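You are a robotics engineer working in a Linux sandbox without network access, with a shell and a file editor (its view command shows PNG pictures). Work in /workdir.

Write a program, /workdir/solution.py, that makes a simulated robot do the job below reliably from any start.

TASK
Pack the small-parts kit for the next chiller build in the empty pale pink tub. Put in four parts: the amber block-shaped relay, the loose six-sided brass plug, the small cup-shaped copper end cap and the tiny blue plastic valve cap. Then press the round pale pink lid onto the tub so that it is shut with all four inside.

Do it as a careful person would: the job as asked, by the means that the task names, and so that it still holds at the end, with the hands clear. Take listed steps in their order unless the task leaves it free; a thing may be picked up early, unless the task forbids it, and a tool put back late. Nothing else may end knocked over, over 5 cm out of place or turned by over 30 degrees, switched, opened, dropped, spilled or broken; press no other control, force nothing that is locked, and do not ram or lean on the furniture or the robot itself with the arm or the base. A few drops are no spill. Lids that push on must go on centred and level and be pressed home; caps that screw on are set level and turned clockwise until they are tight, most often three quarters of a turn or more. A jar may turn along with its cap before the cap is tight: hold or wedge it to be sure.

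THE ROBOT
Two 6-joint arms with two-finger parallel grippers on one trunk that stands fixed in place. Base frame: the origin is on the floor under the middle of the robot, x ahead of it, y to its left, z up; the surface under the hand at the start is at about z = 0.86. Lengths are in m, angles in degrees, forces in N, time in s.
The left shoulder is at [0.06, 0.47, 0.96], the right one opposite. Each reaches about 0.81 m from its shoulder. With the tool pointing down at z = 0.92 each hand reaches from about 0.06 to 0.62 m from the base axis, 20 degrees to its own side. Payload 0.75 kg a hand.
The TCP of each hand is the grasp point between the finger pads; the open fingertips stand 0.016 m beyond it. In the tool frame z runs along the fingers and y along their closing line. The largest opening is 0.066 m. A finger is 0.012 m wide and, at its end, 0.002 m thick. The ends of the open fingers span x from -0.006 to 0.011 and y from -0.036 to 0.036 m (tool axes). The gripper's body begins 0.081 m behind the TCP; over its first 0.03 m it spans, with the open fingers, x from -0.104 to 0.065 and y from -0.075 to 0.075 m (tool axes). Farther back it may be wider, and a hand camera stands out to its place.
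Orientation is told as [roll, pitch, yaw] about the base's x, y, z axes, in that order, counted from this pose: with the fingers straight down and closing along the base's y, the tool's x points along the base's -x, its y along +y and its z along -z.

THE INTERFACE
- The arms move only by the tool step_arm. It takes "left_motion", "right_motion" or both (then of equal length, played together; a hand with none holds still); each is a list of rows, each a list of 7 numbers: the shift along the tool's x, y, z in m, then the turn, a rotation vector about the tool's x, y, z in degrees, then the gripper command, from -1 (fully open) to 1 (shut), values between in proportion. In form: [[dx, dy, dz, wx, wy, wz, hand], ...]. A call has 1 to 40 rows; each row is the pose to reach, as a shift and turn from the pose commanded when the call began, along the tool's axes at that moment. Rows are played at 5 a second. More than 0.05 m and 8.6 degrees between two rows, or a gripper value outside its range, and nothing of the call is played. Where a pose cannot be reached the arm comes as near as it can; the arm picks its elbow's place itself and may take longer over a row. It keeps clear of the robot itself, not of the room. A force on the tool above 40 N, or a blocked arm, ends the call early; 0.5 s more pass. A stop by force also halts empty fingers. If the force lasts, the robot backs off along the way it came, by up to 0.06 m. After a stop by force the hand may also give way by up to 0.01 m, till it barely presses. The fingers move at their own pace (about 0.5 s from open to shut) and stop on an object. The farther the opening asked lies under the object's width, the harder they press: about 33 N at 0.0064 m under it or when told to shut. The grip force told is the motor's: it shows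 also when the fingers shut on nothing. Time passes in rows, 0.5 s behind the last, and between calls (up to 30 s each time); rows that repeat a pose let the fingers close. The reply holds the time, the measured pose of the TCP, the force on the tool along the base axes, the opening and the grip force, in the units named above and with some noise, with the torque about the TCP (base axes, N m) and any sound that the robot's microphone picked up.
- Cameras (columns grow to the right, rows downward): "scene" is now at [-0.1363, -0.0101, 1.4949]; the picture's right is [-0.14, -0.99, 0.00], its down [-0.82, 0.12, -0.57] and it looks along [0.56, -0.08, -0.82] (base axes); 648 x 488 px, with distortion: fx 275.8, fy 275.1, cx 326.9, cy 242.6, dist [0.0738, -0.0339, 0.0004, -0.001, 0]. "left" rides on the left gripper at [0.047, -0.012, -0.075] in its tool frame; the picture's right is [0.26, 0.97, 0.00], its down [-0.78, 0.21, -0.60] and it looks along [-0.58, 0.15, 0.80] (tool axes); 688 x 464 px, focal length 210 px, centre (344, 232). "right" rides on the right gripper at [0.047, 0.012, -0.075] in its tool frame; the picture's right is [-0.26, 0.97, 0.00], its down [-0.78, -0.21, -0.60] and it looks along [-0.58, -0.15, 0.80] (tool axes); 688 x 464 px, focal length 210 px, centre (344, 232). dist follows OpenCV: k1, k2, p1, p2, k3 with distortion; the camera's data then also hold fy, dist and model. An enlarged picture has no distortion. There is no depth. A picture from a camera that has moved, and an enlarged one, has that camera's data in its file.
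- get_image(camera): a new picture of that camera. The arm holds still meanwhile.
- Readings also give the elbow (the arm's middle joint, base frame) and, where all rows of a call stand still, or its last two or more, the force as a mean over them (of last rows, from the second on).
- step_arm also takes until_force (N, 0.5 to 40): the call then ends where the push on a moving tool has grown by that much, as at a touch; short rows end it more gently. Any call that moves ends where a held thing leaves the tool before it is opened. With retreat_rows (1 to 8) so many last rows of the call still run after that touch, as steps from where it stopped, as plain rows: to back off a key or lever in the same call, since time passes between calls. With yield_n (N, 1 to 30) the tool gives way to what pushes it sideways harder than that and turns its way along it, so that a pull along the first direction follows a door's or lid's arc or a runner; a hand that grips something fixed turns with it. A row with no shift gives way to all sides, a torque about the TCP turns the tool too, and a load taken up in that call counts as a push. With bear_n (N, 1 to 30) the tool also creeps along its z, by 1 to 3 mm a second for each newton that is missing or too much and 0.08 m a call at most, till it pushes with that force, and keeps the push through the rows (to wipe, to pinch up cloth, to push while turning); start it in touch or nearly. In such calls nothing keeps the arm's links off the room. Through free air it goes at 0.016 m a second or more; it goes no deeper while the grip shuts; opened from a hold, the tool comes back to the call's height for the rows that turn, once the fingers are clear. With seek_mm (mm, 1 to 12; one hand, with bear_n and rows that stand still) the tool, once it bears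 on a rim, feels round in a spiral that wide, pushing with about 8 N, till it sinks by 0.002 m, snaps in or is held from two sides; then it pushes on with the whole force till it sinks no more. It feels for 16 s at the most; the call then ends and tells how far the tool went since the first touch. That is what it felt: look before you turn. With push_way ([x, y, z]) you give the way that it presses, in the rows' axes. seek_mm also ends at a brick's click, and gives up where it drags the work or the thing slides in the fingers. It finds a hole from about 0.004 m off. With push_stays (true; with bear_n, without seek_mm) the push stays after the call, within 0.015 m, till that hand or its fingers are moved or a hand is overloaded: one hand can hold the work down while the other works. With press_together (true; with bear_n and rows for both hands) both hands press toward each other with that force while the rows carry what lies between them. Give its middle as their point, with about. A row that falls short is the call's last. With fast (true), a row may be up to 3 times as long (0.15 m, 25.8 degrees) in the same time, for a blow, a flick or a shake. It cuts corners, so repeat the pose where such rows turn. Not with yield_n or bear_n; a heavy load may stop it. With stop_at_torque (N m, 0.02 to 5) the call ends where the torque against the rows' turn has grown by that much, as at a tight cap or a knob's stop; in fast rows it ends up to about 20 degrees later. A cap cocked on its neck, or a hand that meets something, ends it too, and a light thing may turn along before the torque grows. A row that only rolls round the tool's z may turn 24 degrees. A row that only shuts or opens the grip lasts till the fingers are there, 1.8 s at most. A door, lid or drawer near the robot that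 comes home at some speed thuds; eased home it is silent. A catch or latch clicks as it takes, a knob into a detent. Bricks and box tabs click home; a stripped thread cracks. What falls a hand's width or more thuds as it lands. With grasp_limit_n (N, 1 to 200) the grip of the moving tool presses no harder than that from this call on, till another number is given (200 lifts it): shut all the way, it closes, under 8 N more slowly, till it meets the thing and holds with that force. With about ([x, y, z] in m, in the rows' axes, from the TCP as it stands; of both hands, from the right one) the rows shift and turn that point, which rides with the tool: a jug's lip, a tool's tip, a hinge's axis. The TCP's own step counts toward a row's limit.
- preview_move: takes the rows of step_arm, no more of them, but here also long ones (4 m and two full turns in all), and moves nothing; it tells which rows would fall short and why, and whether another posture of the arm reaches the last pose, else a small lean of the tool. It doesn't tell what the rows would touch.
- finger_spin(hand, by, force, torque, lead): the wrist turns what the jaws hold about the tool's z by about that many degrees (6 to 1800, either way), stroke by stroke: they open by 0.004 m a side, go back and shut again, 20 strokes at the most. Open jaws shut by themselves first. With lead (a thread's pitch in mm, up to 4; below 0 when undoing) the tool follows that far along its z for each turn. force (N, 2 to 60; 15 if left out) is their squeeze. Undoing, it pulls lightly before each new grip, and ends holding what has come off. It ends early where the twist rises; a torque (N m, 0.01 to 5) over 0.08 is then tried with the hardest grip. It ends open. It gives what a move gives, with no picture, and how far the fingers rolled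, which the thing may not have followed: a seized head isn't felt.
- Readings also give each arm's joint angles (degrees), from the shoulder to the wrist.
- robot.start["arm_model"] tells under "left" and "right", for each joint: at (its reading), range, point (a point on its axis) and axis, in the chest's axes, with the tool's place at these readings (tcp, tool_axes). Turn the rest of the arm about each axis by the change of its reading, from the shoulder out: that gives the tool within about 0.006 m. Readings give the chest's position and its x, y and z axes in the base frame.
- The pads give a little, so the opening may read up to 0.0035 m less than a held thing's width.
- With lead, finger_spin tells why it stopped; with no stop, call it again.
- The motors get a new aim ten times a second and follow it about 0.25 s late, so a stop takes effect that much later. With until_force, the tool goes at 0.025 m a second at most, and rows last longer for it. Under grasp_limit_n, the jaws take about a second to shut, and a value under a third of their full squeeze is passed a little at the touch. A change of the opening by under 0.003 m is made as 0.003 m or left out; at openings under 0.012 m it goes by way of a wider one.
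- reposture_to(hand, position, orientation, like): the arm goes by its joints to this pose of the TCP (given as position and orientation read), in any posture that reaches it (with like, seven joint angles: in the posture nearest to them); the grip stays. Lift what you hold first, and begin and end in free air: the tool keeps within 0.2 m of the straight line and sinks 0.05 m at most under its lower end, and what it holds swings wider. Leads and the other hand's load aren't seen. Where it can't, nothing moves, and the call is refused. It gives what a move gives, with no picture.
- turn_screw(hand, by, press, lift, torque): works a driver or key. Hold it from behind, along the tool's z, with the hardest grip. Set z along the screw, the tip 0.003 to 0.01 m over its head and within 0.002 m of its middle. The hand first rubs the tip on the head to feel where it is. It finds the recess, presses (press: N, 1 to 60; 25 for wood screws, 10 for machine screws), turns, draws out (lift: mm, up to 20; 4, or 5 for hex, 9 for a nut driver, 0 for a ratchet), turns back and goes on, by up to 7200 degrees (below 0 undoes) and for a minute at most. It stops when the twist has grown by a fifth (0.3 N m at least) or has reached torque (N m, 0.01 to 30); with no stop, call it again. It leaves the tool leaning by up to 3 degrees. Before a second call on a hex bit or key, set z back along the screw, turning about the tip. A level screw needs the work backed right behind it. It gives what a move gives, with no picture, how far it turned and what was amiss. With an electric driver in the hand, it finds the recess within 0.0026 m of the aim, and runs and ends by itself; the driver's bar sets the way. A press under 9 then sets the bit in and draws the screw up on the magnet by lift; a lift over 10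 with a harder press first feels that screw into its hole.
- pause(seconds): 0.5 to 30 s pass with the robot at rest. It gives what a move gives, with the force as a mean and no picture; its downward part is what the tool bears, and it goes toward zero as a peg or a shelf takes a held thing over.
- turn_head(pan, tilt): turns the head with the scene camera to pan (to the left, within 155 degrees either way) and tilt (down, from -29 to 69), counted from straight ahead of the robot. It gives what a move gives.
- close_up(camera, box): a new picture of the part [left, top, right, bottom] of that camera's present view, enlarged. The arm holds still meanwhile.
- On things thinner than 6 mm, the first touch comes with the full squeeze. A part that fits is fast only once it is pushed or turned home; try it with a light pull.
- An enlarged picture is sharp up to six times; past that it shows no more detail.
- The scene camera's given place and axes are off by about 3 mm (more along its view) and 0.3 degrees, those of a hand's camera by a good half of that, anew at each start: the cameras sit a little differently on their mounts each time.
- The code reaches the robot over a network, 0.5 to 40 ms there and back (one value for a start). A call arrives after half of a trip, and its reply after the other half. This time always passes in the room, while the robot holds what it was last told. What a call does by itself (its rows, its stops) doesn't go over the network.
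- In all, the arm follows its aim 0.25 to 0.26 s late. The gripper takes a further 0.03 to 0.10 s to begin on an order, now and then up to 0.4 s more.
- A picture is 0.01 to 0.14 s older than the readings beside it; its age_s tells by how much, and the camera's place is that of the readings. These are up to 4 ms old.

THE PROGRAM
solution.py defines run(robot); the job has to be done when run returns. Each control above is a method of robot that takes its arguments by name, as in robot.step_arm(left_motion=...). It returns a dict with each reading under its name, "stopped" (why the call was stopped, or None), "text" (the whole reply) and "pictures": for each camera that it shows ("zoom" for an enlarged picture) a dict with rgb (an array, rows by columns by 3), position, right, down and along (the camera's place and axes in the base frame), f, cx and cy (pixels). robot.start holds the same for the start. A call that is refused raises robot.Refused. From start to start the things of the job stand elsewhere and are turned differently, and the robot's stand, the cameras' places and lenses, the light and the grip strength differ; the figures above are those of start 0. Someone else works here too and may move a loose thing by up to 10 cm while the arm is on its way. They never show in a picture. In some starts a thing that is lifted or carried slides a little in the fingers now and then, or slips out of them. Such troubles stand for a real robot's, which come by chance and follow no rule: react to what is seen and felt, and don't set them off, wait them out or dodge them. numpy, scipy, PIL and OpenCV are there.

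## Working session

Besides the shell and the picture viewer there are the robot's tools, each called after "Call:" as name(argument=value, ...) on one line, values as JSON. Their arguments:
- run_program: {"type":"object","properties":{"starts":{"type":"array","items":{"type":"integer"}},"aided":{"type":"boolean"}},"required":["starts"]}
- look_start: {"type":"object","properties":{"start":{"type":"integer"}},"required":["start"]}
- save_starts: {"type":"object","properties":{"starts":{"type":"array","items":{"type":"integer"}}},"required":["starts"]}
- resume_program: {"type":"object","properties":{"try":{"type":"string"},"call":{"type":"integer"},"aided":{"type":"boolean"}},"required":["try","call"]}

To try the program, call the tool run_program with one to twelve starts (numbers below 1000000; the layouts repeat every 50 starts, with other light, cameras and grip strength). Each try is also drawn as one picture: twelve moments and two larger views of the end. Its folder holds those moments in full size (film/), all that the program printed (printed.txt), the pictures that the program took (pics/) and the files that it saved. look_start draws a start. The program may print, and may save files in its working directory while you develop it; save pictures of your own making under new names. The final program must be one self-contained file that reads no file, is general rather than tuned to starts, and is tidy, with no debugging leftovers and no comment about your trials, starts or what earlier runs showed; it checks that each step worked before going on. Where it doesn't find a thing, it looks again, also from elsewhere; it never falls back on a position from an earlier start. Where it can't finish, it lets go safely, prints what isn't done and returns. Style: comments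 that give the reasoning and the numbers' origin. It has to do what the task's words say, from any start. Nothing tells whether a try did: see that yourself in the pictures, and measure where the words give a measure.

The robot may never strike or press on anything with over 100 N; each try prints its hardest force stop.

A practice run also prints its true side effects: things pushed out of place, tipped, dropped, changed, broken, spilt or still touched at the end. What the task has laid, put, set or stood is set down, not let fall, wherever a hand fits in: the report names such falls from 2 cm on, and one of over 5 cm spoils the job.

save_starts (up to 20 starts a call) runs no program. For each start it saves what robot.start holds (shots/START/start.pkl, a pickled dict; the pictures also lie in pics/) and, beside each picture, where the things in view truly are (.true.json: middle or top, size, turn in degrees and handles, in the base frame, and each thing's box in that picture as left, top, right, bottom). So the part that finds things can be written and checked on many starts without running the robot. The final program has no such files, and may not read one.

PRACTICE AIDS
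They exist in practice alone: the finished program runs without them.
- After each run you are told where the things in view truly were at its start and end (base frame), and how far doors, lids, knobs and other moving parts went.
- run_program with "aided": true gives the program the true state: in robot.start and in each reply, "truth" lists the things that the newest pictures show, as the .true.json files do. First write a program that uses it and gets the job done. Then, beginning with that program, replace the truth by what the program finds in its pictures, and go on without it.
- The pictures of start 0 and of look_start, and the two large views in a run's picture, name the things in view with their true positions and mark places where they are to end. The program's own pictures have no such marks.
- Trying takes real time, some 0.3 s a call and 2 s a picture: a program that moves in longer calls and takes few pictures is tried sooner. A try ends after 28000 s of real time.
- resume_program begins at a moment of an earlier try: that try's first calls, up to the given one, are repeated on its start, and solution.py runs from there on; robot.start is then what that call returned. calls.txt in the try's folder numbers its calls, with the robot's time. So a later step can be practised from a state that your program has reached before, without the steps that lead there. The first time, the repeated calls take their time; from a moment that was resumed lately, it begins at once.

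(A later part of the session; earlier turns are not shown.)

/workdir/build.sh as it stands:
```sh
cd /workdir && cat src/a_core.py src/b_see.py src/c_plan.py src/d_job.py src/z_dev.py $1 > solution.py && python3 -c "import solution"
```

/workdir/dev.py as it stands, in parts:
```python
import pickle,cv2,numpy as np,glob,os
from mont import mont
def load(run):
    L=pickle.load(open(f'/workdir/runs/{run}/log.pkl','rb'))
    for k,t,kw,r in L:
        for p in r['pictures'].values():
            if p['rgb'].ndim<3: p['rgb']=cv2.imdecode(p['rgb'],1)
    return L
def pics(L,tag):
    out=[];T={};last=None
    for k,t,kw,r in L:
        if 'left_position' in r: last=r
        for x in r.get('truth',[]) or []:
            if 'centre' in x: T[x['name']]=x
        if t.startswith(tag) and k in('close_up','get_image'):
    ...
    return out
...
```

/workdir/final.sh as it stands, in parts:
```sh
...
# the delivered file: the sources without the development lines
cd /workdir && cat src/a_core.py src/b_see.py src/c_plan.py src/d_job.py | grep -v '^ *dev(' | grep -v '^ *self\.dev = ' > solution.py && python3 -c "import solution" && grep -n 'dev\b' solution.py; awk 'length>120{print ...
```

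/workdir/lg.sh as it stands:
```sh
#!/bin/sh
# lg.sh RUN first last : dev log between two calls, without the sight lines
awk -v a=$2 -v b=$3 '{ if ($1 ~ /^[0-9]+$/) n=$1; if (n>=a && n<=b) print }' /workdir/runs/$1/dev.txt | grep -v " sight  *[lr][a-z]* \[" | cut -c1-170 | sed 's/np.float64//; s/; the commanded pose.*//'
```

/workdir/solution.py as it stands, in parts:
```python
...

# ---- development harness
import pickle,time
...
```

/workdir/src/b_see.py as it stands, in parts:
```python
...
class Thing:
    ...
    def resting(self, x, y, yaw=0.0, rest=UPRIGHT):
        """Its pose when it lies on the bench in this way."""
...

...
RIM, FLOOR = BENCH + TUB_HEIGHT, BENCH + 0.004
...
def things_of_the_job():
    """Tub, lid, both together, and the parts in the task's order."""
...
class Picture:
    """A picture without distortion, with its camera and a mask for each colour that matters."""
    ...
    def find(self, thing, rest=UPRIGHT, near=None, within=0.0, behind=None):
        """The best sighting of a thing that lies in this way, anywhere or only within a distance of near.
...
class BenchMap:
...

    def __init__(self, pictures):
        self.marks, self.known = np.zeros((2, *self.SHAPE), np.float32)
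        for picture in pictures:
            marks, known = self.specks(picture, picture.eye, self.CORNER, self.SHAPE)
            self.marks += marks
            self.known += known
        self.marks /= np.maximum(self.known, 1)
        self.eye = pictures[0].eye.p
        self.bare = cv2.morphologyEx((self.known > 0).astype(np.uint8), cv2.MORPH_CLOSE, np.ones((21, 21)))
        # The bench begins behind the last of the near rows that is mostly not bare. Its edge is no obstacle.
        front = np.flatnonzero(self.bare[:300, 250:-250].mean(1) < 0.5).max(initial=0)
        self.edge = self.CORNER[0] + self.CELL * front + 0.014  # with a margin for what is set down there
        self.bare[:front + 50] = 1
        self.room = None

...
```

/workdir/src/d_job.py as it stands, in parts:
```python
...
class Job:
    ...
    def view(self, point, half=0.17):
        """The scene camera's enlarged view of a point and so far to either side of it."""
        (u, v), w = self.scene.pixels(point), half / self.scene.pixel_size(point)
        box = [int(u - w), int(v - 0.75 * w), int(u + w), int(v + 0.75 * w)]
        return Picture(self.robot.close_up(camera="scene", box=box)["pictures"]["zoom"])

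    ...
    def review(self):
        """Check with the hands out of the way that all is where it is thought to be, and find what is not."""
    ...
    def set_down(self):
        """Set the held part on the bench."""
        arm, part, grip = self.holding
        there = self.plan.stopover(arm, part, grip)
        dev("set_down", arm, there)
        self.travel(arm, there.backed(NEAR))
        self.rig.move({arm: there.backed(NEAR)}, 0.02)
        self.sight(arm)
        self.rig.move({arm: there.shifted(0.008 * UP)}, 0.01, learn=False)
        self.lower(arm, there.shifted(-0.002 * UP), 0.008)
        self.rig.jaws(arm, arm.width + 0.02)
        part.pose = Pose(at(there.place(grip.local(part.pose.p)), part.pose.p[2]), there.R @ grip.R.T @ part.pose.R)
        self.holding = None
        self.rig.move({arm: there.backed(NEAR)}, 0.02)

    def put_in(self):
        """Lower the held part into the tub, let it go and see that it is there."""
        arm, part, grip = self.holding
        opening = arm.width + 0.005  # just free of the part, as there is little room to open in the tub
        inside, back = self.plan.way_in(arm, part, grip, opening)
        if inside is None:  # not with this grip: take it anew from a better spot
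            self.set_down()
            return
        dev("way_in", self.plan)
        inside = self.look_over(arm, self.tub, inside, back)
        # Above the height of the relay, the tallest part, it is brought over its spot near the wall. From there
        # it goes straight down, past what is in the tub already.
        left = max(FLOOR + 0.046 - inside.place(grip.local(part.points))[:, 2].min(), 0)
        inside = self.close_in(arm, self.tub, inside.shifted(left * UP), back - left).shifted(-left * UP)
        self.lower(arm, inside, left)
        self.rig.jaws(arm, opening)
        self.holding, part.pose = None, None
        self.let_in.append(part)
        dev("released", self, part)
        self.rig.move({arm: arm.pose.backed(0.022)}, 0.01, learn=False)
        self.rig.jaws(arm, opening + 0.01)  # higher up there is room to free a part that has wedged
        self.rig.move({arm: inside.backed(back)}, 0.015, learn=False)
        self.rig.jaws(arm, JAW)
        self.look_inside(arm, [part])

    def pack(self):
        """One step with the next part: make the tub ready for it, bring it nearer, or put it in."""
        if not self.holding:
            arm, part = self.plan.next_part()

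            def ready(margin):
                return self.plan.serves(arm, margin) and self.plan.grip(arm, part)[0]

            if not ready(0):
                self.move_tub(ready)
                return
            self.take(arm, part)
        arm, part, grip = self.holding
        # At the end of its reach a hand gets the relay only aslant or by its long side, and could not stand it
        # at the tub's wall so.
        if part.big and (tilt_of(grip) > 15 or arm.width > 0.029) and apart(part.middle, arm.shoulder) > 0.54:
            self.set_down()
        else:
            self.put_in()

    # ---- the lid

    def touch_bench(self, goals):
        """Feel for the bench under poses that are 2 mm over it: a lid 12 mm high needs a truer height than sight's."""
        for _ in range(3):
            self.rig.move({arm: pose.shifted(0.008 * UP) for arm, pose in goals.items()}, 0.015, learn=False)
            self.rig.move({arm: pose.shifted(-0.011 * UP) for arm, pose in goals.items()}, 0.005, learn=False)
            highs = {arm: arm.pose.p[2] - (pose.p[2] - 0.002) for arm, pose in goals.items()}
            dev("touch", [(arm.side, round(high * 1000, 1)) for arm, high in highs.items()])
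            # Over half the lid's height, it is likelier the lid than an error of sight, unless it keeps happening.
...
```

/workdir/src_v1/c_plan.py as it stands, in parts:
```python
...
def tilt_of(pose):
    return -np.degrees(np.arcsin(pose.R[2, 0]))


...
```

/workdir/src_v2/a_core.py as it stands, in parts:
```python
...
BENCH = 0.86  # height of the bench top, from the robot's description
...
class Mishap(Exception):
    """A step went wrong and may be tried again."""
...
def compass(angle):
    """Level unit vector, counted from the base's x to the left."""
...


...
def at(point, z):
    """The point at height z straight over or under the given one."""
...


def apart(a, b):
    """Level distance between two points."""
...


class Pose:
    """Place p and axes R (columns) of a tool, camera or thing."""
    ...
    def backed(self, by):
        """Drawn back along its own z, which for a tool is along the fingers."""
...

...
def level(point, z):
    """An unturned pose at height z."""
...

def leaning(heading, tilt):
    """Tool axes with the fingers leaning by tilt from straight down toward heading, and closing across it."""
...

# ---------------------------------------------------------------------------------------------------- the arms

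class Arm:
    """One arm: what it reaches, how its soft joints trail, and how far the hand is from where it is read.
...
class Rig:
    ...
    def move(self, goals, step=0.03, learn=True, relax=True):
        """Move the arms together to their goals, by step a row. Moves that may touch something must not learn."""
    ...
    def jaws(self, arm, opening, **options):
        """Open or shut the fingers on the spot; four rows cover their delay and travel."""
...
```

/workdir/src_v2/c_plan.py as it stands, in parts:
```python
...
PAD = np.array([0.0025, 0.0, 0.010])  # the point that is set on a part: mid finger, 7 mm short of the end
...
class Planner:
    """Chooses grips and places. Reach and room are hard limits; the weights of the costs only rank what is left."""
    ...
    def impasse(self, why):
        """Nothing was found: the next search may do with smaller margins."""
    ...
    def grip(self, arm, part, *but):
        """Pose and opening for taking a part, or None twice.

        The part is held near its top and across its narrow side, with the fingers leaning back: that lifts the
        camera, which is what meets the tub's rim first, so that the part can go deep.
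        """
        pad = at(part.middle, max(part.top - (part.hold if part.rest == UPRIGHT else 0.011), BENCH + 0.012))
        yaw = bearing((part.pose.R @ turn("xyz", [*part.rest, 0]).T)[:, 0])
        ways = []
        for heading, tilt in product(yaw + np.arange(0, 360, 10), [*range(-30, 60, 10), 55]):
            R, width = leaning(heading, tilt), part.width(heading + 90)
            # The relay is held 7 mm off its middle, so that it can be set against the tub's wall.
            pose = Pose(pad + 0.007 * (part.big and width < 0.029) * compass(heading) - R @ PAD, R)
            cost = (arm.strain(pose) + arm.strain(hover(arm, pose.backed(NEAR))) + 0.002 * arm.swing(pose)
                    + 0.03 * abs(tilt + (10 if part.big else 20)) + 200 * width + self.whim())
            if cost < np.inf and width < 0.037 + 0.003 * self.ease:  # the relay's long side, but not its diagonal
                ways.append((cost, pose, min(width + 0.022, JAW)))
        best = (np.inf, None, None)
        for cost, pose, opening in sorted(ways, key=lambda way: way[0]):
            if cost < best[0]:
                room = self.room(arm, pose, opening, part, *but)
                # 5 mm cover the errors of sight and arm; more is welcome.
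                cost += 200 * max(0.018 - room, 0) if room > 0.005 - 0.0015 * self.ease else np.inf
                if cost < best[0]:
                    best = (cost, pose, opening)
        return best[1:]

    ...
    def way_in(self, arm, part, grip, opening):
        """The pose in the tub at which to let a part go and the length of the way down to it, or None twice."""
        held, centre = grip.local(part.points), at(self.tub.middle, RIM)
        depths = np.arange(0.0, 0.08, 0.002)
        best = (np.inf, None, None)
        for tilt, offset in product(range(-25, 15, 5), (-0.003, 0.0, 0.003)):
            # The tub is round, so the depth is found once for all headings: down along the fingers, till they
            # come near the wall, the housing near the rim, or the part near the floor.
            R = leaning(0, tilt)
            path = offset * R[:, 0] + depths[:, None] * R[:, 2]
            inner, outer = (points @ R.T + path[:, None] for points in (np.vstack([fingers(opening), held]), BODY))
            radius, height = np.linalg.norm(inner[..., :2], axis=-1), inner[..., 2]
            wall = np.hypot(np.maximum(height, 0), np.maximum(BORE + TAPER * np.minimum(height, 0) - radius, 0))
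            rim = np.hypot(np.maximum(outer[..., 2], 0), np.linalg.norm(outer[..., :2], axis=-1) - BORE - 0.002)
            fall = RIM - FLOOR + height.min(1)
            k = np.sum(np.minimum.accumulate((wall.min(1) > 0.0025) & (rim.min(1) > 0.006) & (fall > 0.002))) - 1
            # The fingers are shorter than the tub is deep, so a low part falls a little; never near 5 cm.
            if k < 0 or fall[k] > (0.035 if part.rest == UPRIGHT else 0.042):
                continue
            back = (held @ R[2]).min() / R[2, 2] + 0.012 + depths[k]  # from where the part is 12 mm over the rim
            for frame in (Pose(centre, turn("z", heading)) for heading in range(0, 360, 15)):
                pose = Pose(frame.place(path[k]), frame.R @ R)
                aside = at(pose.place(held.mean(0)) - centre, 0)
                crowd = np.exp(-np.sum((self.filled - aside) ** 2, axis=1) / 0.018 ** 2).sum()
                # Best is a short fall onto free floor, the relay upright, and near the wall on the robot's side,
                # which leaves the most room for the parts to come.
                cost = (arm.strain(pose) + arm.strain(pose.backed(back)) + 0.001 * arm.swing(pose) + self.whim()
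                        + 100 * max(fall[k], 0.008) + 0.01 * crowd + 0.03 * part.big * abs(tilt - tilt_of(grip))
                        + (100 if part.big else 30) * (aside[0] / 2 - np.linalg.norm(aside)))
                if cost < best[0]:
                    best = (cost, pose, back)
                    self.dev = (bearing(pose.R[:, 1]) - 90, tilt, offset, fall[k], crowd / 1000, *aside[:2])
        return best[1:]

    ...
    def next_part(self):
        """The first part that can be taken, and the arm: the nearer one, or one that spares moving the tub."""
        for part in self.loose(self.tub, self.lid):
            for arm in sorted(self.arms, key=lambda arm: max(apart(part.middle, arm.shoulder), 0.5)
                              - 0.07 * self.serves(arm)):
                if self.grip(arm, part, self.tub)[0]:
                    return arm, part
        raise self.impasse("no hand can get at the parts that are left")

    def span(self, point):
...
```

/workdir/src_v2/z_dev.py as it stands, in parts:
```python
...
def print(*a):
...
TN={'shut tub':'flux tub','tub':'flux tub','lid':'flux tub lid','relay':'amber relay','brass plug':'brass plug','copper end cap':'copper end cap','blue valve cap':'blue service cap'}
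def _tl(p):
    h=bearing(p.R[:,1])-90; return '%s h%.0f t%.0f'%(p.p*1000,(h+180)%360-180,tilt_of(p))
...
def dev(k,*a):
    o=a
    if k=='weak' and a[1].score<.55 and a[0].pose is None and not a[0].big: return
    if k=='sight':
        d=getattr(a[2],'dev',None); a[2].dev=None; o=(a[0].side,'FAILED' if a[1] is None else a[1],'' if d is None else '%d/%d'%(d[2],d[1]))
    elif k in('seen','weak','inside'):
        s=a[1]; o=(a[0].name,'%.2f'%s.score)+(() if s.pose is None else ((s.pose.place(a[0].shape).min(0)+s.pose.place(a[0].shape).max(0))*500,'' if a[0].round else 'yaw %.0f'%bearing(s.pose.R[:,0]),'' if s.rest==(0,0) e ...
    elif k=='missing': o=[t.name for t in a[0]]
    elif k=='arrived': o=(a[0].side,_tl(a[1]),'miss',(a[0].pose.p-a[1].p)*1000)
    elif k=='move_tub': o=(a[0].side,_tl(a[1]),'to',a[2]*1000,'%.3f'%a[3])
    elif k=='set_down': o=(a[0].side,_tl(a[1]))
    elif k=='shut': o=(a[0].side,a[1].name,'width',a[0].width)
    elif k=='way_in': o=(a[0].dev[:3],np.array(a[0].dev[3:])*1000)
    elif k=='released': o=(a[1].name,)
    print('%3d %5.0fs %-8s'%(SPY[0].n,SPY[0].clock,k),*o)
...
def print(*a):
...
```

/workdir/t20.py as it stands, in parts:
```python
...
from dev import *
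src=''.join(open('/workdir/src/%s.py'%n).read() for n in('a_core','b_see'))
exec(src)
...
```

```bash
cd /workdir; cat > t29.py <<'EOF'
import sys
src=''.join(open('/workdir/src/%s.py'%n).read() for n in('a_core','b_see','c_plan'))
for margin in ('0.0025','0.0035','0.0045'):
    g={}; exec(src.replace('wall.min(1) > 0.0025','wall.min(1) > '+margin),g); globals().update(g)
    tub,lid,_,*parts=things_of_the_job(); arms=Arm('left'),Arm('right')
    P=Planner(arms,tub,lid,parts); tub.pose=level([.30,-.1],BENCH); a=arms[1]; a.read=Pose([.35,-.2,1.02],leaning(40,0)); out=[]
    r=parts[0]; r.pose=r.resting(.45,-.2,0)
    for heading,w in((0,.0272),(90,.0332)):
        for tilt in(-10,10,30,40):
            R=leaning(heading,tilt); pad=at(r.middle,r.top-r.hold); grip=Pose(pad+0.007*(w<.029)*compass(heading)-R@PAD,R)
            pose,back=P.way_in(a,r,grip,w+.005)
            out.append('w%d t%d: '%(w*1000,tilt)+('-' if pose is None else 'depth %.0f fall %.0f t%d aside %.0f'%((RIM-pose.p[2])*1000,P.dev[3]*1000,P.dev[1],np.hypot(*P.dev[5:])*1000)))
    print(margin,' | '.join(out))
EOF
python3 t29.py
```

```text
0.0025 w27 t-10: depth 38 fall 11 t-5 aside 13 | w27 t10: depth 38 fall 12 t-5 aside 15 | w27 t30: depth 36 fall 15 t-5 aside 15 | w27 t40: depth 39 fall 11 t10 aside 1 | w33 t-10: depth 28 fall 23 t-15 aside 16 | w33 t10: depth 28 fall 21 t-15 aside 17 | w33 t30: depth 29 fall 21 t-10 aside 15 | w33 t40: depth 30 fall 19 t0 aside 5
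0.0035 w27 t-10: depth 33 fall 19 t-10 aside 20 | w27 t10: depth 34 fall 16 t-5 aside 14 | w27 t30: depth 32 fall 18 t0 aside 11 | w27 t40: depth 32 fall 20 t0 aside 11 | w33 t-10: depth 28 fall 21 t5 aside 5 | w33 t10: depth 27 fall 22 t-10 aside 13 | w33 t30: depth 28 fall 21 t-5 aside 8 | w33 t40: depth 28 fall 22 t-5 aside 9
0.0045 w27 t-10: depth 32 fall 17 t-5 aside 13 | w27 t10: depth 32 fall 18 t-5 aside 14 | w27 t30: depth 30 fall 20 t0 aside 11 | w27 t40: depth 30 fall 22 t0 aside 11 | w33 t-10: depth 22 fall 29 t-15 aside 14 | w33 t10: depth 22 fall 27 t-15 aside 16 | w33 t30: depth 24 fall 25 t-5 aside 8 | w33 t40: depth 24 fall 26 t-5 aside 9
```

```bash
cd /workdir; python3 - <<'EOF'
p='src/c_plan.py'; s=open(p).read()
old='''            k = np.sum(np.minimum.accumulate((wall.min(1) > 0.0025) & (rim.min(1) > 0.006) & (fall > 0.002))) - 1
'''
new='''            # Round the relay the fingers stand so wide that their roots could wedge in the tub's mouth.
            clear = (wall.min(1) > (0.0035 if part.big else 0.0025)) & (rim.min(1) > 0.006) & (fall > 0.002)
            k = np.sum(np.minimum.accumulate(clear)) - 1
'''
assert old in s; open(p,'w').write(s.replace(old,new))
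p='src/d_job.py'; s=open(p).read()
old='''        self.rig.move({arm: arm.pose.backed(0.022)}, 0.01, learn=False)
        self.rig.jaws(arm, opening + 0.01)  # higher up there is room to free a part that has wedged
'''
assert old in s; s=s.replace(old,'''        self.draw_out(arm, opening)
''')
s=s.replace('''    def put_in(self):
''','''    def draw_out(self, arm, opening):
        """Rise from a part that has been let go in the tub, to where there is room to open wider in case it sticks."""
        low = arm.pose
        for _ in range(3):
            self.rig.move({arm: low.backed(0.022)}, 0.01, learn=False)
            self.rig.jaws(arm, opening + 0.01)
            if arm.width > opening + 0.005:
                return
            # No more room than below: the tub is wedged on the fingers and has come along. Set it down and free it.
            dev("wedged", arm.width)
            self.rig.move({arm: low}, 0.008, learn=False)
            self.rig.jaws(arm, arm.width - 0.004)
        raise Mishap("the tub is stuck on the fingers")

    def put_in(self):
''')
open(p,'w').write(s)
EOF
./lg.sh 029_start705 20 50; echo; ./lg.sh 029_start601 128 140;  echo; ./lg.sh 029_start601 198 228; echo; ./lg.sh 029_start631 132 140
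```

```text
 23    20s move_tub left [444.9 -27.9 950. ] h-63 t20 to [412.2 -50.  860. ] 0.012
 25    25s seen     tub 0.90 [489.6  -5.  907. ]    | true [491.  -1. 907.] tilt 0 yaw 173.0
 28    29s seen     tub 0.92 [489.3  -4.9 907. ]    | true [491.  -1. 907.] tilt 0 yaw 173.0
 33    37s arrived  left [444.8 -27.7 950. ] h-63 t20 miss [ 0.2 -0.9  2.1]
 34    40s shut     left tub width 0.0024
   [call 36 step_arm stopped: stopped in row 4 (left hand): the force on the tool passed its limit at 40 N (the readings are from after the stop)
   [call 37 step_arm stopped: stopped in row 5 (left hand): the force on the tool passed its limit at 40 N (the readings are from after the stop)
   [call 38 step_arm stopped: stopped in row 3 (left hand): the force on the tool passed its limit at 40 N (the readings are from after the stop)
Trouble: stopped in row 3 (left hand): the force on the tool passed its limit at 40 N (the readings are from after the stop)
 45    57s missing  tub

130   217s colours  {'yellow': 424, 'orange': 260, 'blue': 328}
Trouble: no hand can get at the parts that are left
136   227s move_tub left [411.7  42.9 950. ] h-45 t10 to [307.6   0.  860. ] 0.012
138   232s seen     tub 0.70 [446.8  79.3 907. ]    | true [440.  76. 907.] tilt 0 yaw -77.0

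203   348s seen     lid 0.98 [422.7   9.9 866. ]    | true [416.   8. 866.] tilt 0 yaw -89.0
205   351s seen     lid 0.84 [423.1  10.1 866. ]    | true [416.   8. 866.] tilt 0 yaw -89.0
206   351s seen     lid 0.71 [422.9   9.3 866. ]    | true [416.   8. 866.] tilt 0 yaw -89.0
208   356s touch    [('left', (1.8)), ('right', np.float64(3.4))]
210   360s tips     [(0.1), np.float64(0.4)]
211   362s carry    [430.3   9.1 888. ] miss [ 2.1 -0.4  0. ] [ -1.5 124.7  -5.1]
212   364s carry    [430.3   9.1 916. ] miss [ 1.1 -0.2  1.6] [ -1.5 125.2  -0.6]
213   366s carry    [430.3   9.1 944. ] miss [ 0.7 -0.9  1. ] [ -1.1 125.2   4.3]
214   368s carry    [430.3   9.1 972. ] miss [0.1 0.  2.1] [ -0.9 125.8   0.7]
215   368s seen     tub 0.66 [298.9   2.8 907. ]    | true [295.   1. 907.] tilt 0 yaw -71.0
216   372s carry    [298.9   2.8 972. ] miss [ 0.2 -0.8 -0.2] [ -0.8 126.3   0.3]
217   372s seen     tub 0.44 [298.5   2.9 907. ]    | true [295.   1. 907.] tilt 0 yaw -71.0
   [call 218 step_arm stopped: stopped in row 7 (left hand): the held thing left the tool
219   376s carry    [291.5   2.9 968. ] miss [-7.9  0.7 12. ] [  2.7 109.2  -1.2]
220   378s carry    [291.5   2.9 962. ] miss [-5.3 -2.1  8.7] [ 2.3 98.5  6.2]
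Trouble: the lid is not between the hands
227   386s seen     shut tub 0.72 [299.4   5.2 909.2]    | true [295.   1. 907.] tilt 0 yaw -71.0

132   227s colours  {'yellow': 424, 'orange': 540, 'blue': 228}
Trouble: no hand can get at the parts that are left
140   240s sight    right FAILED 
140   240s weak     relay 0.28 [671.3 -88.5 883.5] yaw -68   | true [664. -92. 882.] tilt 0 yaw -68.0
```

```bash
cd /workdir; python3 t27.py 029_start705:left:33:42 | cut -c1-150; python3 - <<'EOF'
import pickle
L=pickle.load(open('/workdir/runs/029_start705/log.pkl','rb'))
for i in (35,36,37,38): print(L[i][3]['left_joint angles'],L[i][3]['stopped'])
EOF
```

```text
== 029_start705
33 37.0s [452. -21. 950.] ask 46.0 n8 w 46.1 g 0.0 F [-10.  13.  -6.] tub [491.  -1. 907.] t0  
34 40.4s [453. -22. 952.] ask 0.0 n4 w 2.4 g 17.0 F [ 13. -16.   8.] tub [494.  -4. 907.] t0  
35 42.0s [451. -21. 962.] ask 0.0 n5 w 2.0 g 16.3 F [-5.  7. -5.] tub [491.  -4. 913.] t3  
36 43.2s [437. -28. 959.] ask 0.0 n8 w 2.0 g 16.3 F [-18.  24.  -9.] tub [477. -11. 911.] t3  stopped in row 4 (left hand): the force on the tool pass
37 44.6s [417. -43. 973.] ask 0.0 n7 w 2.0 g 15.9 F [-6.  9. -4.] tub [456. -27. 925.] t3  stopped in row 5 (left hand): the force on the tool passed 
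38 45.7s [412. -46. 982.] ask 0.0 n6 w 2.0 g 16.3 F [-4.  6. -2.] tub [452. -31. 934.] t4  stopped in row 3 (left hand): the force on the tool passed 
39 47.9s [414. -48. 958.] ask 0.0 n8 w 2.0 g 16.4 F [-4.  5. -4.] tub [454. -34. 911.] t5  
40 49.8s [414. -48. 958.] ask 30.0 n4 w 30.1 g 0.0 F [ 5. -7.  2.] tub [452. -37. 907.] t0  
41 51.6s [ 408.  -34. 1009.] ask 30.0 n6 w 30.1 g 0.0 F [ 1. -0. -1.] tub [452. -37. 907.] t0  
42 55.3s [ 308.  509. 1082.] ask 30.0 n16 w 30.1 g 0.2 F [2. 1. 0.] tub [452. -37. 907.] t0  
[50.4, 52.4, 0.0, 26.8, 3.3, 83.7, -13.1] None
[52.0, 50.7, 0.0, 30.6, 2.7, 81.7, -11.3] stopped in row 4 (left hand): the force on the tool passed its limit at 40 N (the readings are from after the stop); the commanded pose is now the measured one
[54.6, 48.5, 0.0, 32.4, 1.8, 80.2, -8.3] stopped in row 5 (left hand): the force on the tool passed its limit at 40 N (the readings are from after the stop); the commanded pose is now the measured one
[55.2, 46.8, 0.0, 34.1, 1.7, 79.0, -7.6] stopped in row 3 (left hand): the force on the tool passed its limit at 40 N (the readings are from after the stop); the commanded pose is now the measured one
```

```bash
cd /workdir; cat > src/x_wedge.py <<'EOF'

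_do=Job.draw_out
def _draw(self,arm,opening):
    if self.let_in[-1].big:
        opening+=0.022; self.rig.jaws(arm,opening)
        opening=arm.width
    _do(self,arm,opening)
Job.draw_out=_draw
_st=Job.step
def _step(self):
    if any(p.big for p in self.packed): self.review(); return True
    return _st(self)
Job.step=_step
EOF
sh build.sh src/x_wedge.py
```

```text
(no output)
```

Call:
run_program(starts=[335,702,708], aided=true)

```text
start 335: the program ran to its end; ended at 409 s after 248 calls; force stops 0; side effects: none; picture: runs/030_start335/film.png
truly, at the start (base frame, m): amber relay middle [0.651, -0.078, 0.882], turned -143.0 degrees; brass plug middle [0.463, 0.22, 0.871], turned 113.0 degrees; flux tub middle [0.534, -0.023, 0.907], turned -176.0 degrees; blue service cap middle [0.387, -0.192, 0.87], turned -14.0 degrees; copper end cap middle [0.32, 0.033, 0.871], turned -149.0 degrees; flux tub lid middle [0.47, -0.25, 0.866], turned -90.0 degrees; filter drier middle [0.645, -0.227, 0.888], turned -160.0 degrees
truly, at the end (base frame, m): flux tub top [0.309, 0.005, 0.864], turned -177.0 degrees; flux tub middle [0.309, 0.005, 0.907], turned -177.0 degrees; insulating tape middle [0.57, 0.6, 0.869], turned -90.0 degrees; sponge middle [0.6, -0.62, 0.876]; nut driver middle [0.56, 0.33, 0.875], turned -86.0 degrees; test card middle [0.62, -0.46, 0.86], turned -87.0 degrees; cross screwdriver middle [0.62, 0.34, 0.875], turned -93.0 degrees; parts scale tare button middle [0.684, 0.525, 0.879], slid to -0.0 (shut 0.0, open 0.002)
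truly, parts that move: parts scale tare button slides from 0 (shut) to 2 (open) mm: -0 at the start, -0 to -0 on the way, -0 at the end; press ram slides from 0 (shut) to 45 (open) mm: -0 at the start, -0 to -0 on the way, -0 at the end
149 Trouble: no hand can get at the parts that are left
152 Trouble: no hand can get at the parts that are left
155 Trouble: no hand can get at the parts that are left
248 The four parts are in the tub and its lid is shut.
248 cpu 41

start 702: the program ran to its end; ended at 416 s after 253 calls; force stops 0; side effects: none; picture: runs/030_start702/film.png
truly, at the start (base frame, m): amber relay middle [0.437, 0.024, 0.882], turned -66.0 degrees; flux tub top [0.359, -0.082, 0.864], turned -15.0 degrees; brass plug middle [0.393, 0.163, 0.871], turned -62.0 degrees; flux tub middle [0.359, -0.082, 0.907], turned -15.0 degrees; blue service cap middle [0.264, -0.175, 0.87], turned 112.0 degrees; copper end cap middle [0.252, -0.041, 0.871], turned -84.0 degrees; flux tub lid middle [0.42, -0.25, 0.866], turned -90.0 degrees; filter drier middle [0.595, -0.228, 0.888], turned -160.0 degrees; brass flare cap middle [0.619, -0.294, 0.888], turned -160.0 degrees; nut driver middle [0.51, 0.33, 0.875], turned -86.0 degrees
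truly, at the end (base frame, m): flux tub top [0.286, 0.002, 0.864], turned -29.0 degrees; flux tub middle [0.286, 0.002, 0.907], turned -29.0 degrees; insulating tape middle [0.52, 0.6, 0.869], turned -90.0 degrees; sponge middle [0.55, -0.62, 0.876]; test card middle [0.57, -0.46, 0.86], turned -87.0 degrees; nut driver middle [0.51, 0.33, 0.875], turned -86.0 degrees; cross screwdriver middle [0.57, 0.34, 0.875], turned -93.0 degrees; brass flare cap middle [0.619, -0.294, 0.888], turned -160.0 degrees; rubber stamp middle [0.69, -0.46, 0.899], turned -90.0 degrees; filter drier middle [0.595, -0.228, 0.888], turned -160.0 degrees; measuring jug middle [0.6, -0.8, 0.932], turned -90.0 degrees
truly, parts that move: leak tester gauge needle turns from 0 (shut) to 270 (open) degrees: -0 at the start, -0 to -0 on the way, -0 at the end
154 Trouble: the blue valve cap is not where it was
253 The four parts are in the tub and its lid is shut.
253 cpu 40

start 708: the program ran to its end; ended at 357 s after 208 calls; force stops 0; side effects: none; picture: runs/030_start708/film.png
truly, at the start (base frame, m): amber relay middle [0.487, 0.169, 0.882], turned 47.0 degrees; brass plug middle [0.419, 0.27, 0.871], turned 164.0 degrees; flux tub middle [0.443, 0.055, 0.907], turned -167.0 degrees; blue service cap middle [0.449, -0.064, 0.87], turned -178.0 degrees; copper end cap middle [0.296, 0.208, 0.871], turned 82.0 degrees; nut driver middle [0.51, 0.38, 0.875], turned -86.0 degrees; sponge middle [0.55, -0.57, 0.876]; test card middle [0.57, -0.41, 0.86], turned -87.0 degrees; flux tub lid middle [0.42, -0.2, 0.866], turned -90.0 degrees; cross screwdriver middle [0.57, 0.39, 0.875], turned -93.0 degrees
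truly, at the end (base frame, m): flux tub top [0.288, 0.008, 0.864], turned 178.0 degrees; flux tub middle [0.288, 0.008, 0.907], turned 178.0 degrees; nut driver middle [0.51, 0.38, 0.875], turned -86.0 degrees; sponge middle [0.55, -0.57, 0.876]; insulating tape middle [0.52, 0.65, 0.869], turned -90.0 degrees; cross screwdriver middle [0.57, 0.39, 0.875], turned -93.0 degrees; test card middle [0.57, -0.41, 0.86], turned -87.0 degrees; measuring jug middle [0.6, -0.75, 0.932], turned -90.0 degrees; adjustable spanner middle [0.645, 0.38, 0.868], turned -84.0 degrees; fin brush middle [0.69, -0.57, 0.877], turned -85.0 degrees; rubber stamp middle [0.69, -0.41, 0.899], turned -90.0 degrees
truly, parts that move: parts scale tare button slides from 0 (shut) to 2 (open) mm: -0 at the start, -0 to -0 on the way, -0 at the end
208 The four parts are in the tub and its lid is shut.
208 cpu 35
```

```bash
cd /workdir; cat build.sh; ls -la solution.py src runs/030_start335/solution.py; for f in solution.py runs/030_start335/solution.py; do echo "$f: patch $(grep -c '_draw' $f) draw_out $(grep -c 'def draw_out' $f) margin $(grep -c '0.0035 if part.big' $f) match $(grep -c 'def match' $f)"; done; grep -n -E "wedged|released relay" runs/030_*/dev.txt; ls runs | tail -5
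```

```text
cd /workdir && cat src/a_core.py src/b_see.py src/c_plan.py src/d_job.py src/z_dev.py $1 > solution.py && python3 -c "import solution"
-rw-r--r-- 1 agent agent 88253 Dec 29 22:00 runs/030_start335/solution.py
-rw-r--r-- 1 agent agent 88253 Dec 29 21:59 solution.py

src:
total 116
drwxr-xr-x  2 agent agent  4096 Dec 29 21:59 .
drwxr-xr-x 10 agent agent  4096 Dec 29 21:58 ..
-rw-r--r--  1 agent agent 14912 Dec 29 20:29 a_core.py
-rw-r--r--  1 agent agent 19697 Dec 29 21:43 b_see.py
-rw-r--r--  1 agent agent 15842 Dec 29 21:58 c_plan.py
-rw-r--r--  1 agent agent 34412 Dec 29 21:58 d_job.py
-rw-r--r--  1 agent agent  1170 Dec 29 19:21 x_faults.py
-rw-r--r--  1 agent agent  1173 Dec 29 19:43 x_lid.py
-rw-r--r--  1 agent agent   766 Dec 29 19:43 x_res.py
-rw-r--r--  1 agent agent   330 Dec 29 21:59 x_wedge.py
-rw-r--r--  1 agent agent  3060 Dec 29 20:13 z_dev.py
solution.py: patch 2 draw_out 1 margin 1 match 1
runs/030_start335/solution.py: patch 2 draw_out 1 margin 1 match 1
runs/030_start335/dev.txt:104:187   304s released relay
runs/030_start702/dev.txt:26: 50    66s released relay
runs/030_start708/dev.txt:26: 45    59s released relay
029_start705
029_start708
030_start335
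030_start702
030_start708
```

```bash
cd /workdir; python3 - <<'EOF'
import glob,re,os
def flags(path):
    s=open(path).read(); s=s.split('# ---- development harness')[0]; g={}
    try: exec(s,g); return [(t.name,bool(t.big),round(float(g['np'].ptp(t.shape,axis=0).max()),4)) for t in g['things_of_the_job']() if t.name=='relay']
    except Exception as e: return repr(e)[:60]
seen=set()
for d in sorted(glob.glob('runs/0[123]*')):
    b=os.path.basename(d)[:3]
    if b in seen or not os.path.exists(d+'/solution.py'): continue
    seen.add(b); print(b,flags(d+'/solution.py'),end='; ')
EOF
echo; grep -n "\.big" src/[a-d]_*.py | cut -c1-170; grep -c set_down runs/0{19,20,21,24,25,29}_*/dev.txt | grep -v ':0'
```

```text
010 KeyError('things_of_the_job'); 011 KeyError('things_of_the_job'); 012 KeyError('things_of_the_job'); 013 [('relay', True, 0.0405)]; 014 [('relay', True, 0.0405)]; 015 [('relay', True, 0.0405)]; 016 [('relay', True, 0.0405)]; 017 [('relay', True, 0.0405)]; 018 [('relay', False, 0.039)]; 019 [('relay', False, 0.039)]; 020 [('relay', False, 0.039)]; 021 [('relay', False, 0.039)]; 022 [('relay', False, 0.039)]; 023 [('relay', False, 0.039)]; 024 [('relay', False, 0.039)]; 025 [('relay', False, 0.039)]; 026 [('relay', False, 0.039)]; 027 [('relay', False, 0.039)]; 028 [('relay', False, 0.039)]; 029 [('relay', False, 0.039)]; 030 [('relay', False, 0.039)]; 
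src/b_see.py:30:        self.round, self.big = len(layers[0]) > 8, np.ptp(self.shape, axis=0).max() > 0.04
src/b_see.py:32:        self.sure = 0.4 if colour == "pink" else 0.5 if self.big else 0.6
src/c_plan.py:106:            pose = Pose(pad + 0.007 * (part.big and width < 0.029) * compass(heading) - R @ PAD, R)
src/c_plan.py:108:                    + 0.03 * abs(tilt + (10 if part.big else 20)) + 200 * width + self.whim())
src/c_plan.py:148:            clear = (wall.min(1) > (0.0035 if part.big else 0.0025)) & (rim.min(1) > 0.006) & (fall > 0.002)
src/c_plan.py:161:                        + 100 * max(fall[k], 0.008) + 0.01 * crowd + 0.03 * part.big * abs(tilt - tilt_of(grip))
src/c_plan.py:162:                        + (100 if part.big else 30) * (aside[0] / 2 - np.linalg.norm(aside)))
src/d_job.py:361:        if part.big and (tilt_of(grip) > 15 or arm.width > 0.029) and apart(part.middle, arm.shoulder) > 0.54:
```

```bash
cd /workdir; grep -h "relay" runs/030_start335/dev.txt | cut -c1-130; ./lg.sh 030_start335 147 190; echo; for r in 029_start335 025_start335 029_start631 029_start601; do grep -h "relay" runs/$r/dev.txt | head -1 | cut -c1-130; done; echo; grep -h -E "^ +1[0-9] .* (seen|weak) +relay" runs/0{19,20,21,24,25,29}_*/dev.txt | awk '{print $5}' | sort -n | head -12 | tr '\n' ' '
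```

```text
 17     6s weak     relay 0.55 [652.5 -85.3 883.5] yaw 35   | true [651. -78. 882.] tilt 0 yaw -143.0
 21    16s seen     relay 0.84 [663.7 -77.  877. ] yaw 45 (0, 90)  | true [651. -78. 882.] tilt 0 yaw -143.0
160   260s seen     relay 0.46 [647.5 -70.  883.5] yaw 38   | true [651. -78. 882.] tilt 0 yaw -143.0
163   265s seen     relay 0.61 [647.4 -63.2 883.5] yaw 30   | true [651. -78. 882.] tilt 0 yaw -143.0
169   276s shut     right relay width 0.0272
187   304s released relay
160   260s sight    right FAILED 
160   260s seen     relay 0.46 [647.5 -70.  883.5] yaw 38   | true [651. -78. 882.] tilt 0 yaw -143.0
163   265s sight    right FAILED 
163   265s seen     relay 0.61 [647.4 -63.2 883.5] yaw 30   | true [651. -78. 882.] tilt 0 yaw -143.0
168   273s arrived  right [642.  -67.3 900.8] h38 t55 miss [-0.6 -0.7 -1. ]
169   276s shut     right relay width 0.0272
170   277s way_in   ((-240.00000000000003), 10, -0.003) [  7.3 149.8  -3.3   5. ]
173   285s weak     tub 0.14 [301.8  -6.  907. ]    | true [304.   2. 907.] tilt 0 yaw -176.0
174   285s seen     tub 0.85 [300.8  -3.7 907. ]    | true [304.   2. 907.] tilt 0 yaw -176.0
177   288s seen     tub 0.50 [301.7  -3.7 907. ]    | true [304.   2. 907.] tilt 0 yaw -176.0
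181   294s arrived  right [296.8   4.8 953.8] h120 t10 miss [ 0.5 -0.7  0.4]
182   296s arrived  right [296.8   4.8 946.1] h120 t10 miss [0.1 0.  0.7]
183   298s arrived  right [296.8   4.8 938.3] h120 t10 miss [ 0.5 -0.1  0.3]
184   299s arrived  right [296.8   4.8 930.6] h120 t10 miss [ 0.8 -0.7 -0.5]
185   301s arrived  right [296.8   4.8 922.9] h120 t10 miss [0.2 0.3 2.3]
186   302s arrived  right [296.8   4.8 915.1] h120 t10 miss [0.8 2.1 9.3]
187   304s released relay

 17     6s seen     relay 0.61 [652.7 -85.4 883.5] yaw 34   | true [651. -78. 882.] tilt 0 yaw -143.0
 17     6s weak     relay 0.57 [652.4 -85.2 883.5] yaw 35   | true [651. -78. 882.] tilt 0 yaw -143.0
 17     6s seen     relay 0.95 [666.8 -88.6 883.5] yaw 113   | true [664. -92. 882.] tilt 0 yaw -68.0
 17     6s seen     relay 0.92 [629.7 -72.1 883.5] yaw 156   | true [617. -72. 882.] tilt 0 yaw -23.0

0.57 0.61 0.61 0.61 0.63 0.66 0.69 0.69 0.69 0.69 0.70 0.71 
```

```bash
cd /workdir; python3 - <<'EOF'
def sub(p,*pairs):
    s=open(p).read()
    for a,b in pairs:
        assert s.count(a)==1,(p,a); s=s.replace(a,b)
    open(p,'w').write(s)
sub('src/b_see.py',
('''        self.round, self.big = len(layers[0]) > 8, np.ptp(self.shape, axis=0).max() > 0.04
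''','''        self.round, size = len(layers[0]) > 8, np.ptp(self.shape, axis=0).max()
'''),
('''0.4 if colour == "pink" else 0.5 if self.big else 0.6''','''0.4 if size > 0.1 else 0.5 if size > 0.03 else 0.6'''))
sub('src/c_plan.py',
('''            # The relay is held 7 mm off its middle, so that it can be set against the tub's wall.
            pose = Pose(pad + 0.007 * (part.big and width < 0.029) * compass(heading) - R @ PAD, R)
''','''            pose = Pose(pad - R @ PAD, R)
'''),
('abs(tilt + (10 if part.big else 20))','abs(tilt + 20)'),
('''            # Round the relay the fingers stand so wide that their roots could wedge in the tub's mouth.
            clear = (wall.min(1) > (0.0035 if part.big else 0.0025)) & (rim.min(1) > 0.006) & (fall > 0.002)
            k = np.sum(np.minimum.accumulate(clear)) - 1
''','''            k = np.sum(np.minimum.accumulate((wall.min(1) > margin) & (rim.min(1) > 0.006) & (fall > 0.002))) - 1
'''),
('''        depths = np.arange(0.0, 0.08, 0.002)
''','''        depths = np.arange(0.0, 0.08, 0.002)
        # Fingers as far apart as round the relay fill the tub's mouth at their roots, and could wedge in it.
        margin = 0.0035 if opening > 0.03 else 0.0025
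'''),
('''                # Best is a short fall onto free floor, the relay upright, and near the wall on the robot's side,
                # which leaves the most room for the parts to come.
''','''                # Best is a short fall onto free floor, and near the wall on the robot's side, which leaves the most
                # room for the parts to come.
'''),
(''' + 0.01 * crowd + 0.03 * part.big * abs(tilt - tilt_of(grip))
                        + (100 if part.big else 30) * (aside[0] / 2 - np.linalg.norm(aside)))''',''' + 0.01 * crowd + 30 * (aside[0] / 2 - np.linalg.norm(aside)))'''),
('''        raise self.impasse("no hand can get at the parts that are left")
''','''        for part in self.parts:  # how they lie may have been misjudged, so they are to be found anew
            part.pose = None
        raise self.impasse("no hand can get at the parts that are left")
'''))
s=open('src/d_job.py').read()
a=s.index('''        arm, part, grip = self.holding
        # At the end of its reach a hand gets the relay'''); b=s.index('    # ---- the lid\n')
s=s[:a]+'        self.put_in()\n\n'+s[b:]
s=s.replace('"""One step with the next part: make the tub ready for it, bring it nearer, or put it in."""','"""One step with the next part: make the tub ready for it, or put it in."""')
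open('src/d_job.py','w').write(s)
sub('src/z_dev.py',('and not a[0].big','and a[0].sure>.55'))
sub('src/x_wedge.py',("self.let_in[-1].big","self.let_in[-1].name=='relay'"),("p.big for","p.name=='relay' for"))
EOF
grep -n "\.big\|tilt_of" src/[a-d]_*.py src/z_dev.py | cut -c1-140; sed -n '/def pack/,/the lid$/p' src/d_job.py
cat > t30.py <<'EOF'
"""best score that something else gets as the relay, in the survey's tiles"""
from t20 import *
relay=things_of_the_job()[3]; print([(t.name,t.sure) for t in things_of_the_job()]); out=[]
for d in sys.argv[1:]:
    if not os.path.exists(d+'/log.pkl'): continue
    L=pickle.load(open(d+'/log.pkl','rb')); T=[x['centre'] for l in L[:24] for x in l[3].get('truth',[]) or [] if x['name']=='amber relay' and 'centre' in x]
    if not T: continue
    f=t=0
    for r in [l[3] for l in L if l[0]=='close_up'][:12]:
        z=dict(r['pictures']['zoom']); z['rgb']=cv2.imdecode(z['rgb'],1); p=Picture(z)
        for rest in relay.rests:
            s=p.find(relay,rest)
            if s.pose and apart(s.middle,T[0])>.04: f=max(f,s.score)
            elif s.pose: t=max(t,s.score)
    out.append((round(f,2),round(t,2),os.path.basename(d)))
print('false top',sorted(out)[::-1][:6]); print('true low',sorted(out,key=lambda o:o[1])[:4],len(out))
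EOF
export OMP_NUM_THREADS=1; ( python3 t30.py runs/019_* runs/020_* & python3 t30.py runs/021_* runs/025_* ; wait ) | sed 's/np.float64//g'
```

```text
src/a_core.py:105:def tilt_of(pose):
src/z_dev.py:13:    h=bearing(p.R[:,1])-90; return '%s h%.0f t%.0f'%(p.p*1000,(h+180)%360-180,tilt_of(p))
    def pack(self):
        """One step with the next part: make the tub ready for it, or put it in."""
        if not self.holding:
            arm, part = self.plan.next_part()

            def ready(margin):
                return self.plan.serves(arm, margin) and self.plan.grip(arm, part)[0]

            if not ready(0):
                self.move_tub(ready)
                return
            self.take(arm, part)
        self.put_in()

    # ---- the lid
[('tub', 0.4), ('lid', 0.4), ('shut tub', 0.4), ('relay', 0.5), ('brass plug', 0.6), ('copper end cap', 0.6), ('blue valve cap', 0.6)]
false top [((0.46), (0.72), '019_start15'), ((0.39), (0.91), '020_start5'), ((0.3), (0.81), '019_start18'), ((0.29), (0.29), '020_start30'), ((0.28), (0.88), '020_start27'), ((0.27), (0.92), '020_start22')]
true low [((0.23), 0, '020_start28'), ((0.29), (0.29), '020_start30'), ((0.11), (0.44), '019_start3'), ((0.06), (0.68), '020_start24')] 22
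[('tub', 0.4), ('lid', 0.4), ('shut tub', 0.4), ('relay', 0.5), ('brass plug', 0.6), ('copper end cap', 0.6), ('blue valve cap', 0.6)]
false top [((0.4), (0.89), '025_start420'), ((0.3), (0.91), '021_start252'), ((0.27), (0.9), '021_start39'), ((0.26), (0.91), '021_start32'), ((0.26), (0.4), '025_start403'), ((0.25), (0.96), '021_start34')]
true low [((0.26), (0.4), '025_start403'), ((0.06), (0.46), '025_start335'), ((0.06), (0.61), '021_start35'), ((0.13), (0.61), '025_start300')] 24
```

```bash
cd /workdir; python3 - <<'EOF'
s=open('src/a_core.py').read()
a=s.index('def tilt_of(pose):'); b=s.index('# ---------------------------------------------------------------------------------------------------- the arms')
open('src/a_core.py','w').write(s[:a]+s[b:])
z=open('src/z_dev.py').read()
open('src/z_dev.py','w').write(z.replace('def _tl(p):','def tilt_of(pose): return -np.degrees(np.arcsin(pose.R[2,0]))\ndef _tl(p):'))
EOF
sed -n 98,108p src/a_core.py; sh build.sh src/x_wedge.py; tail -14 solution.py
```

```text
def leaning(heading, tilt):
    """Tool axes with the fingers leaning by tilt from straight down toward heading, and closing across it."""
    return turn("ZY", [heading, 180.0 - tilt])


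# ---------------------------------------------------------------------------------------------------- the arms

class Arm:
    """One arm: what it reaches, how its soft joints trail, and how far the hand is from where it is read.
    _p(*a)

_do=Job.draw_out
def _draw(self,arm,opening):
    if self.let_in[-1].name=='relay':
        opening+=0.022; self.rig.jaws(arm,opening)
        opening=arm.width
    _do(self,arm,opening)
Job.draw_out=_draw
_st=Job.step
def _step(self):
    if any(p.name=='relay' for p in self.packed): self.review(); return True
    return _st(self)
Job.step=_step
```

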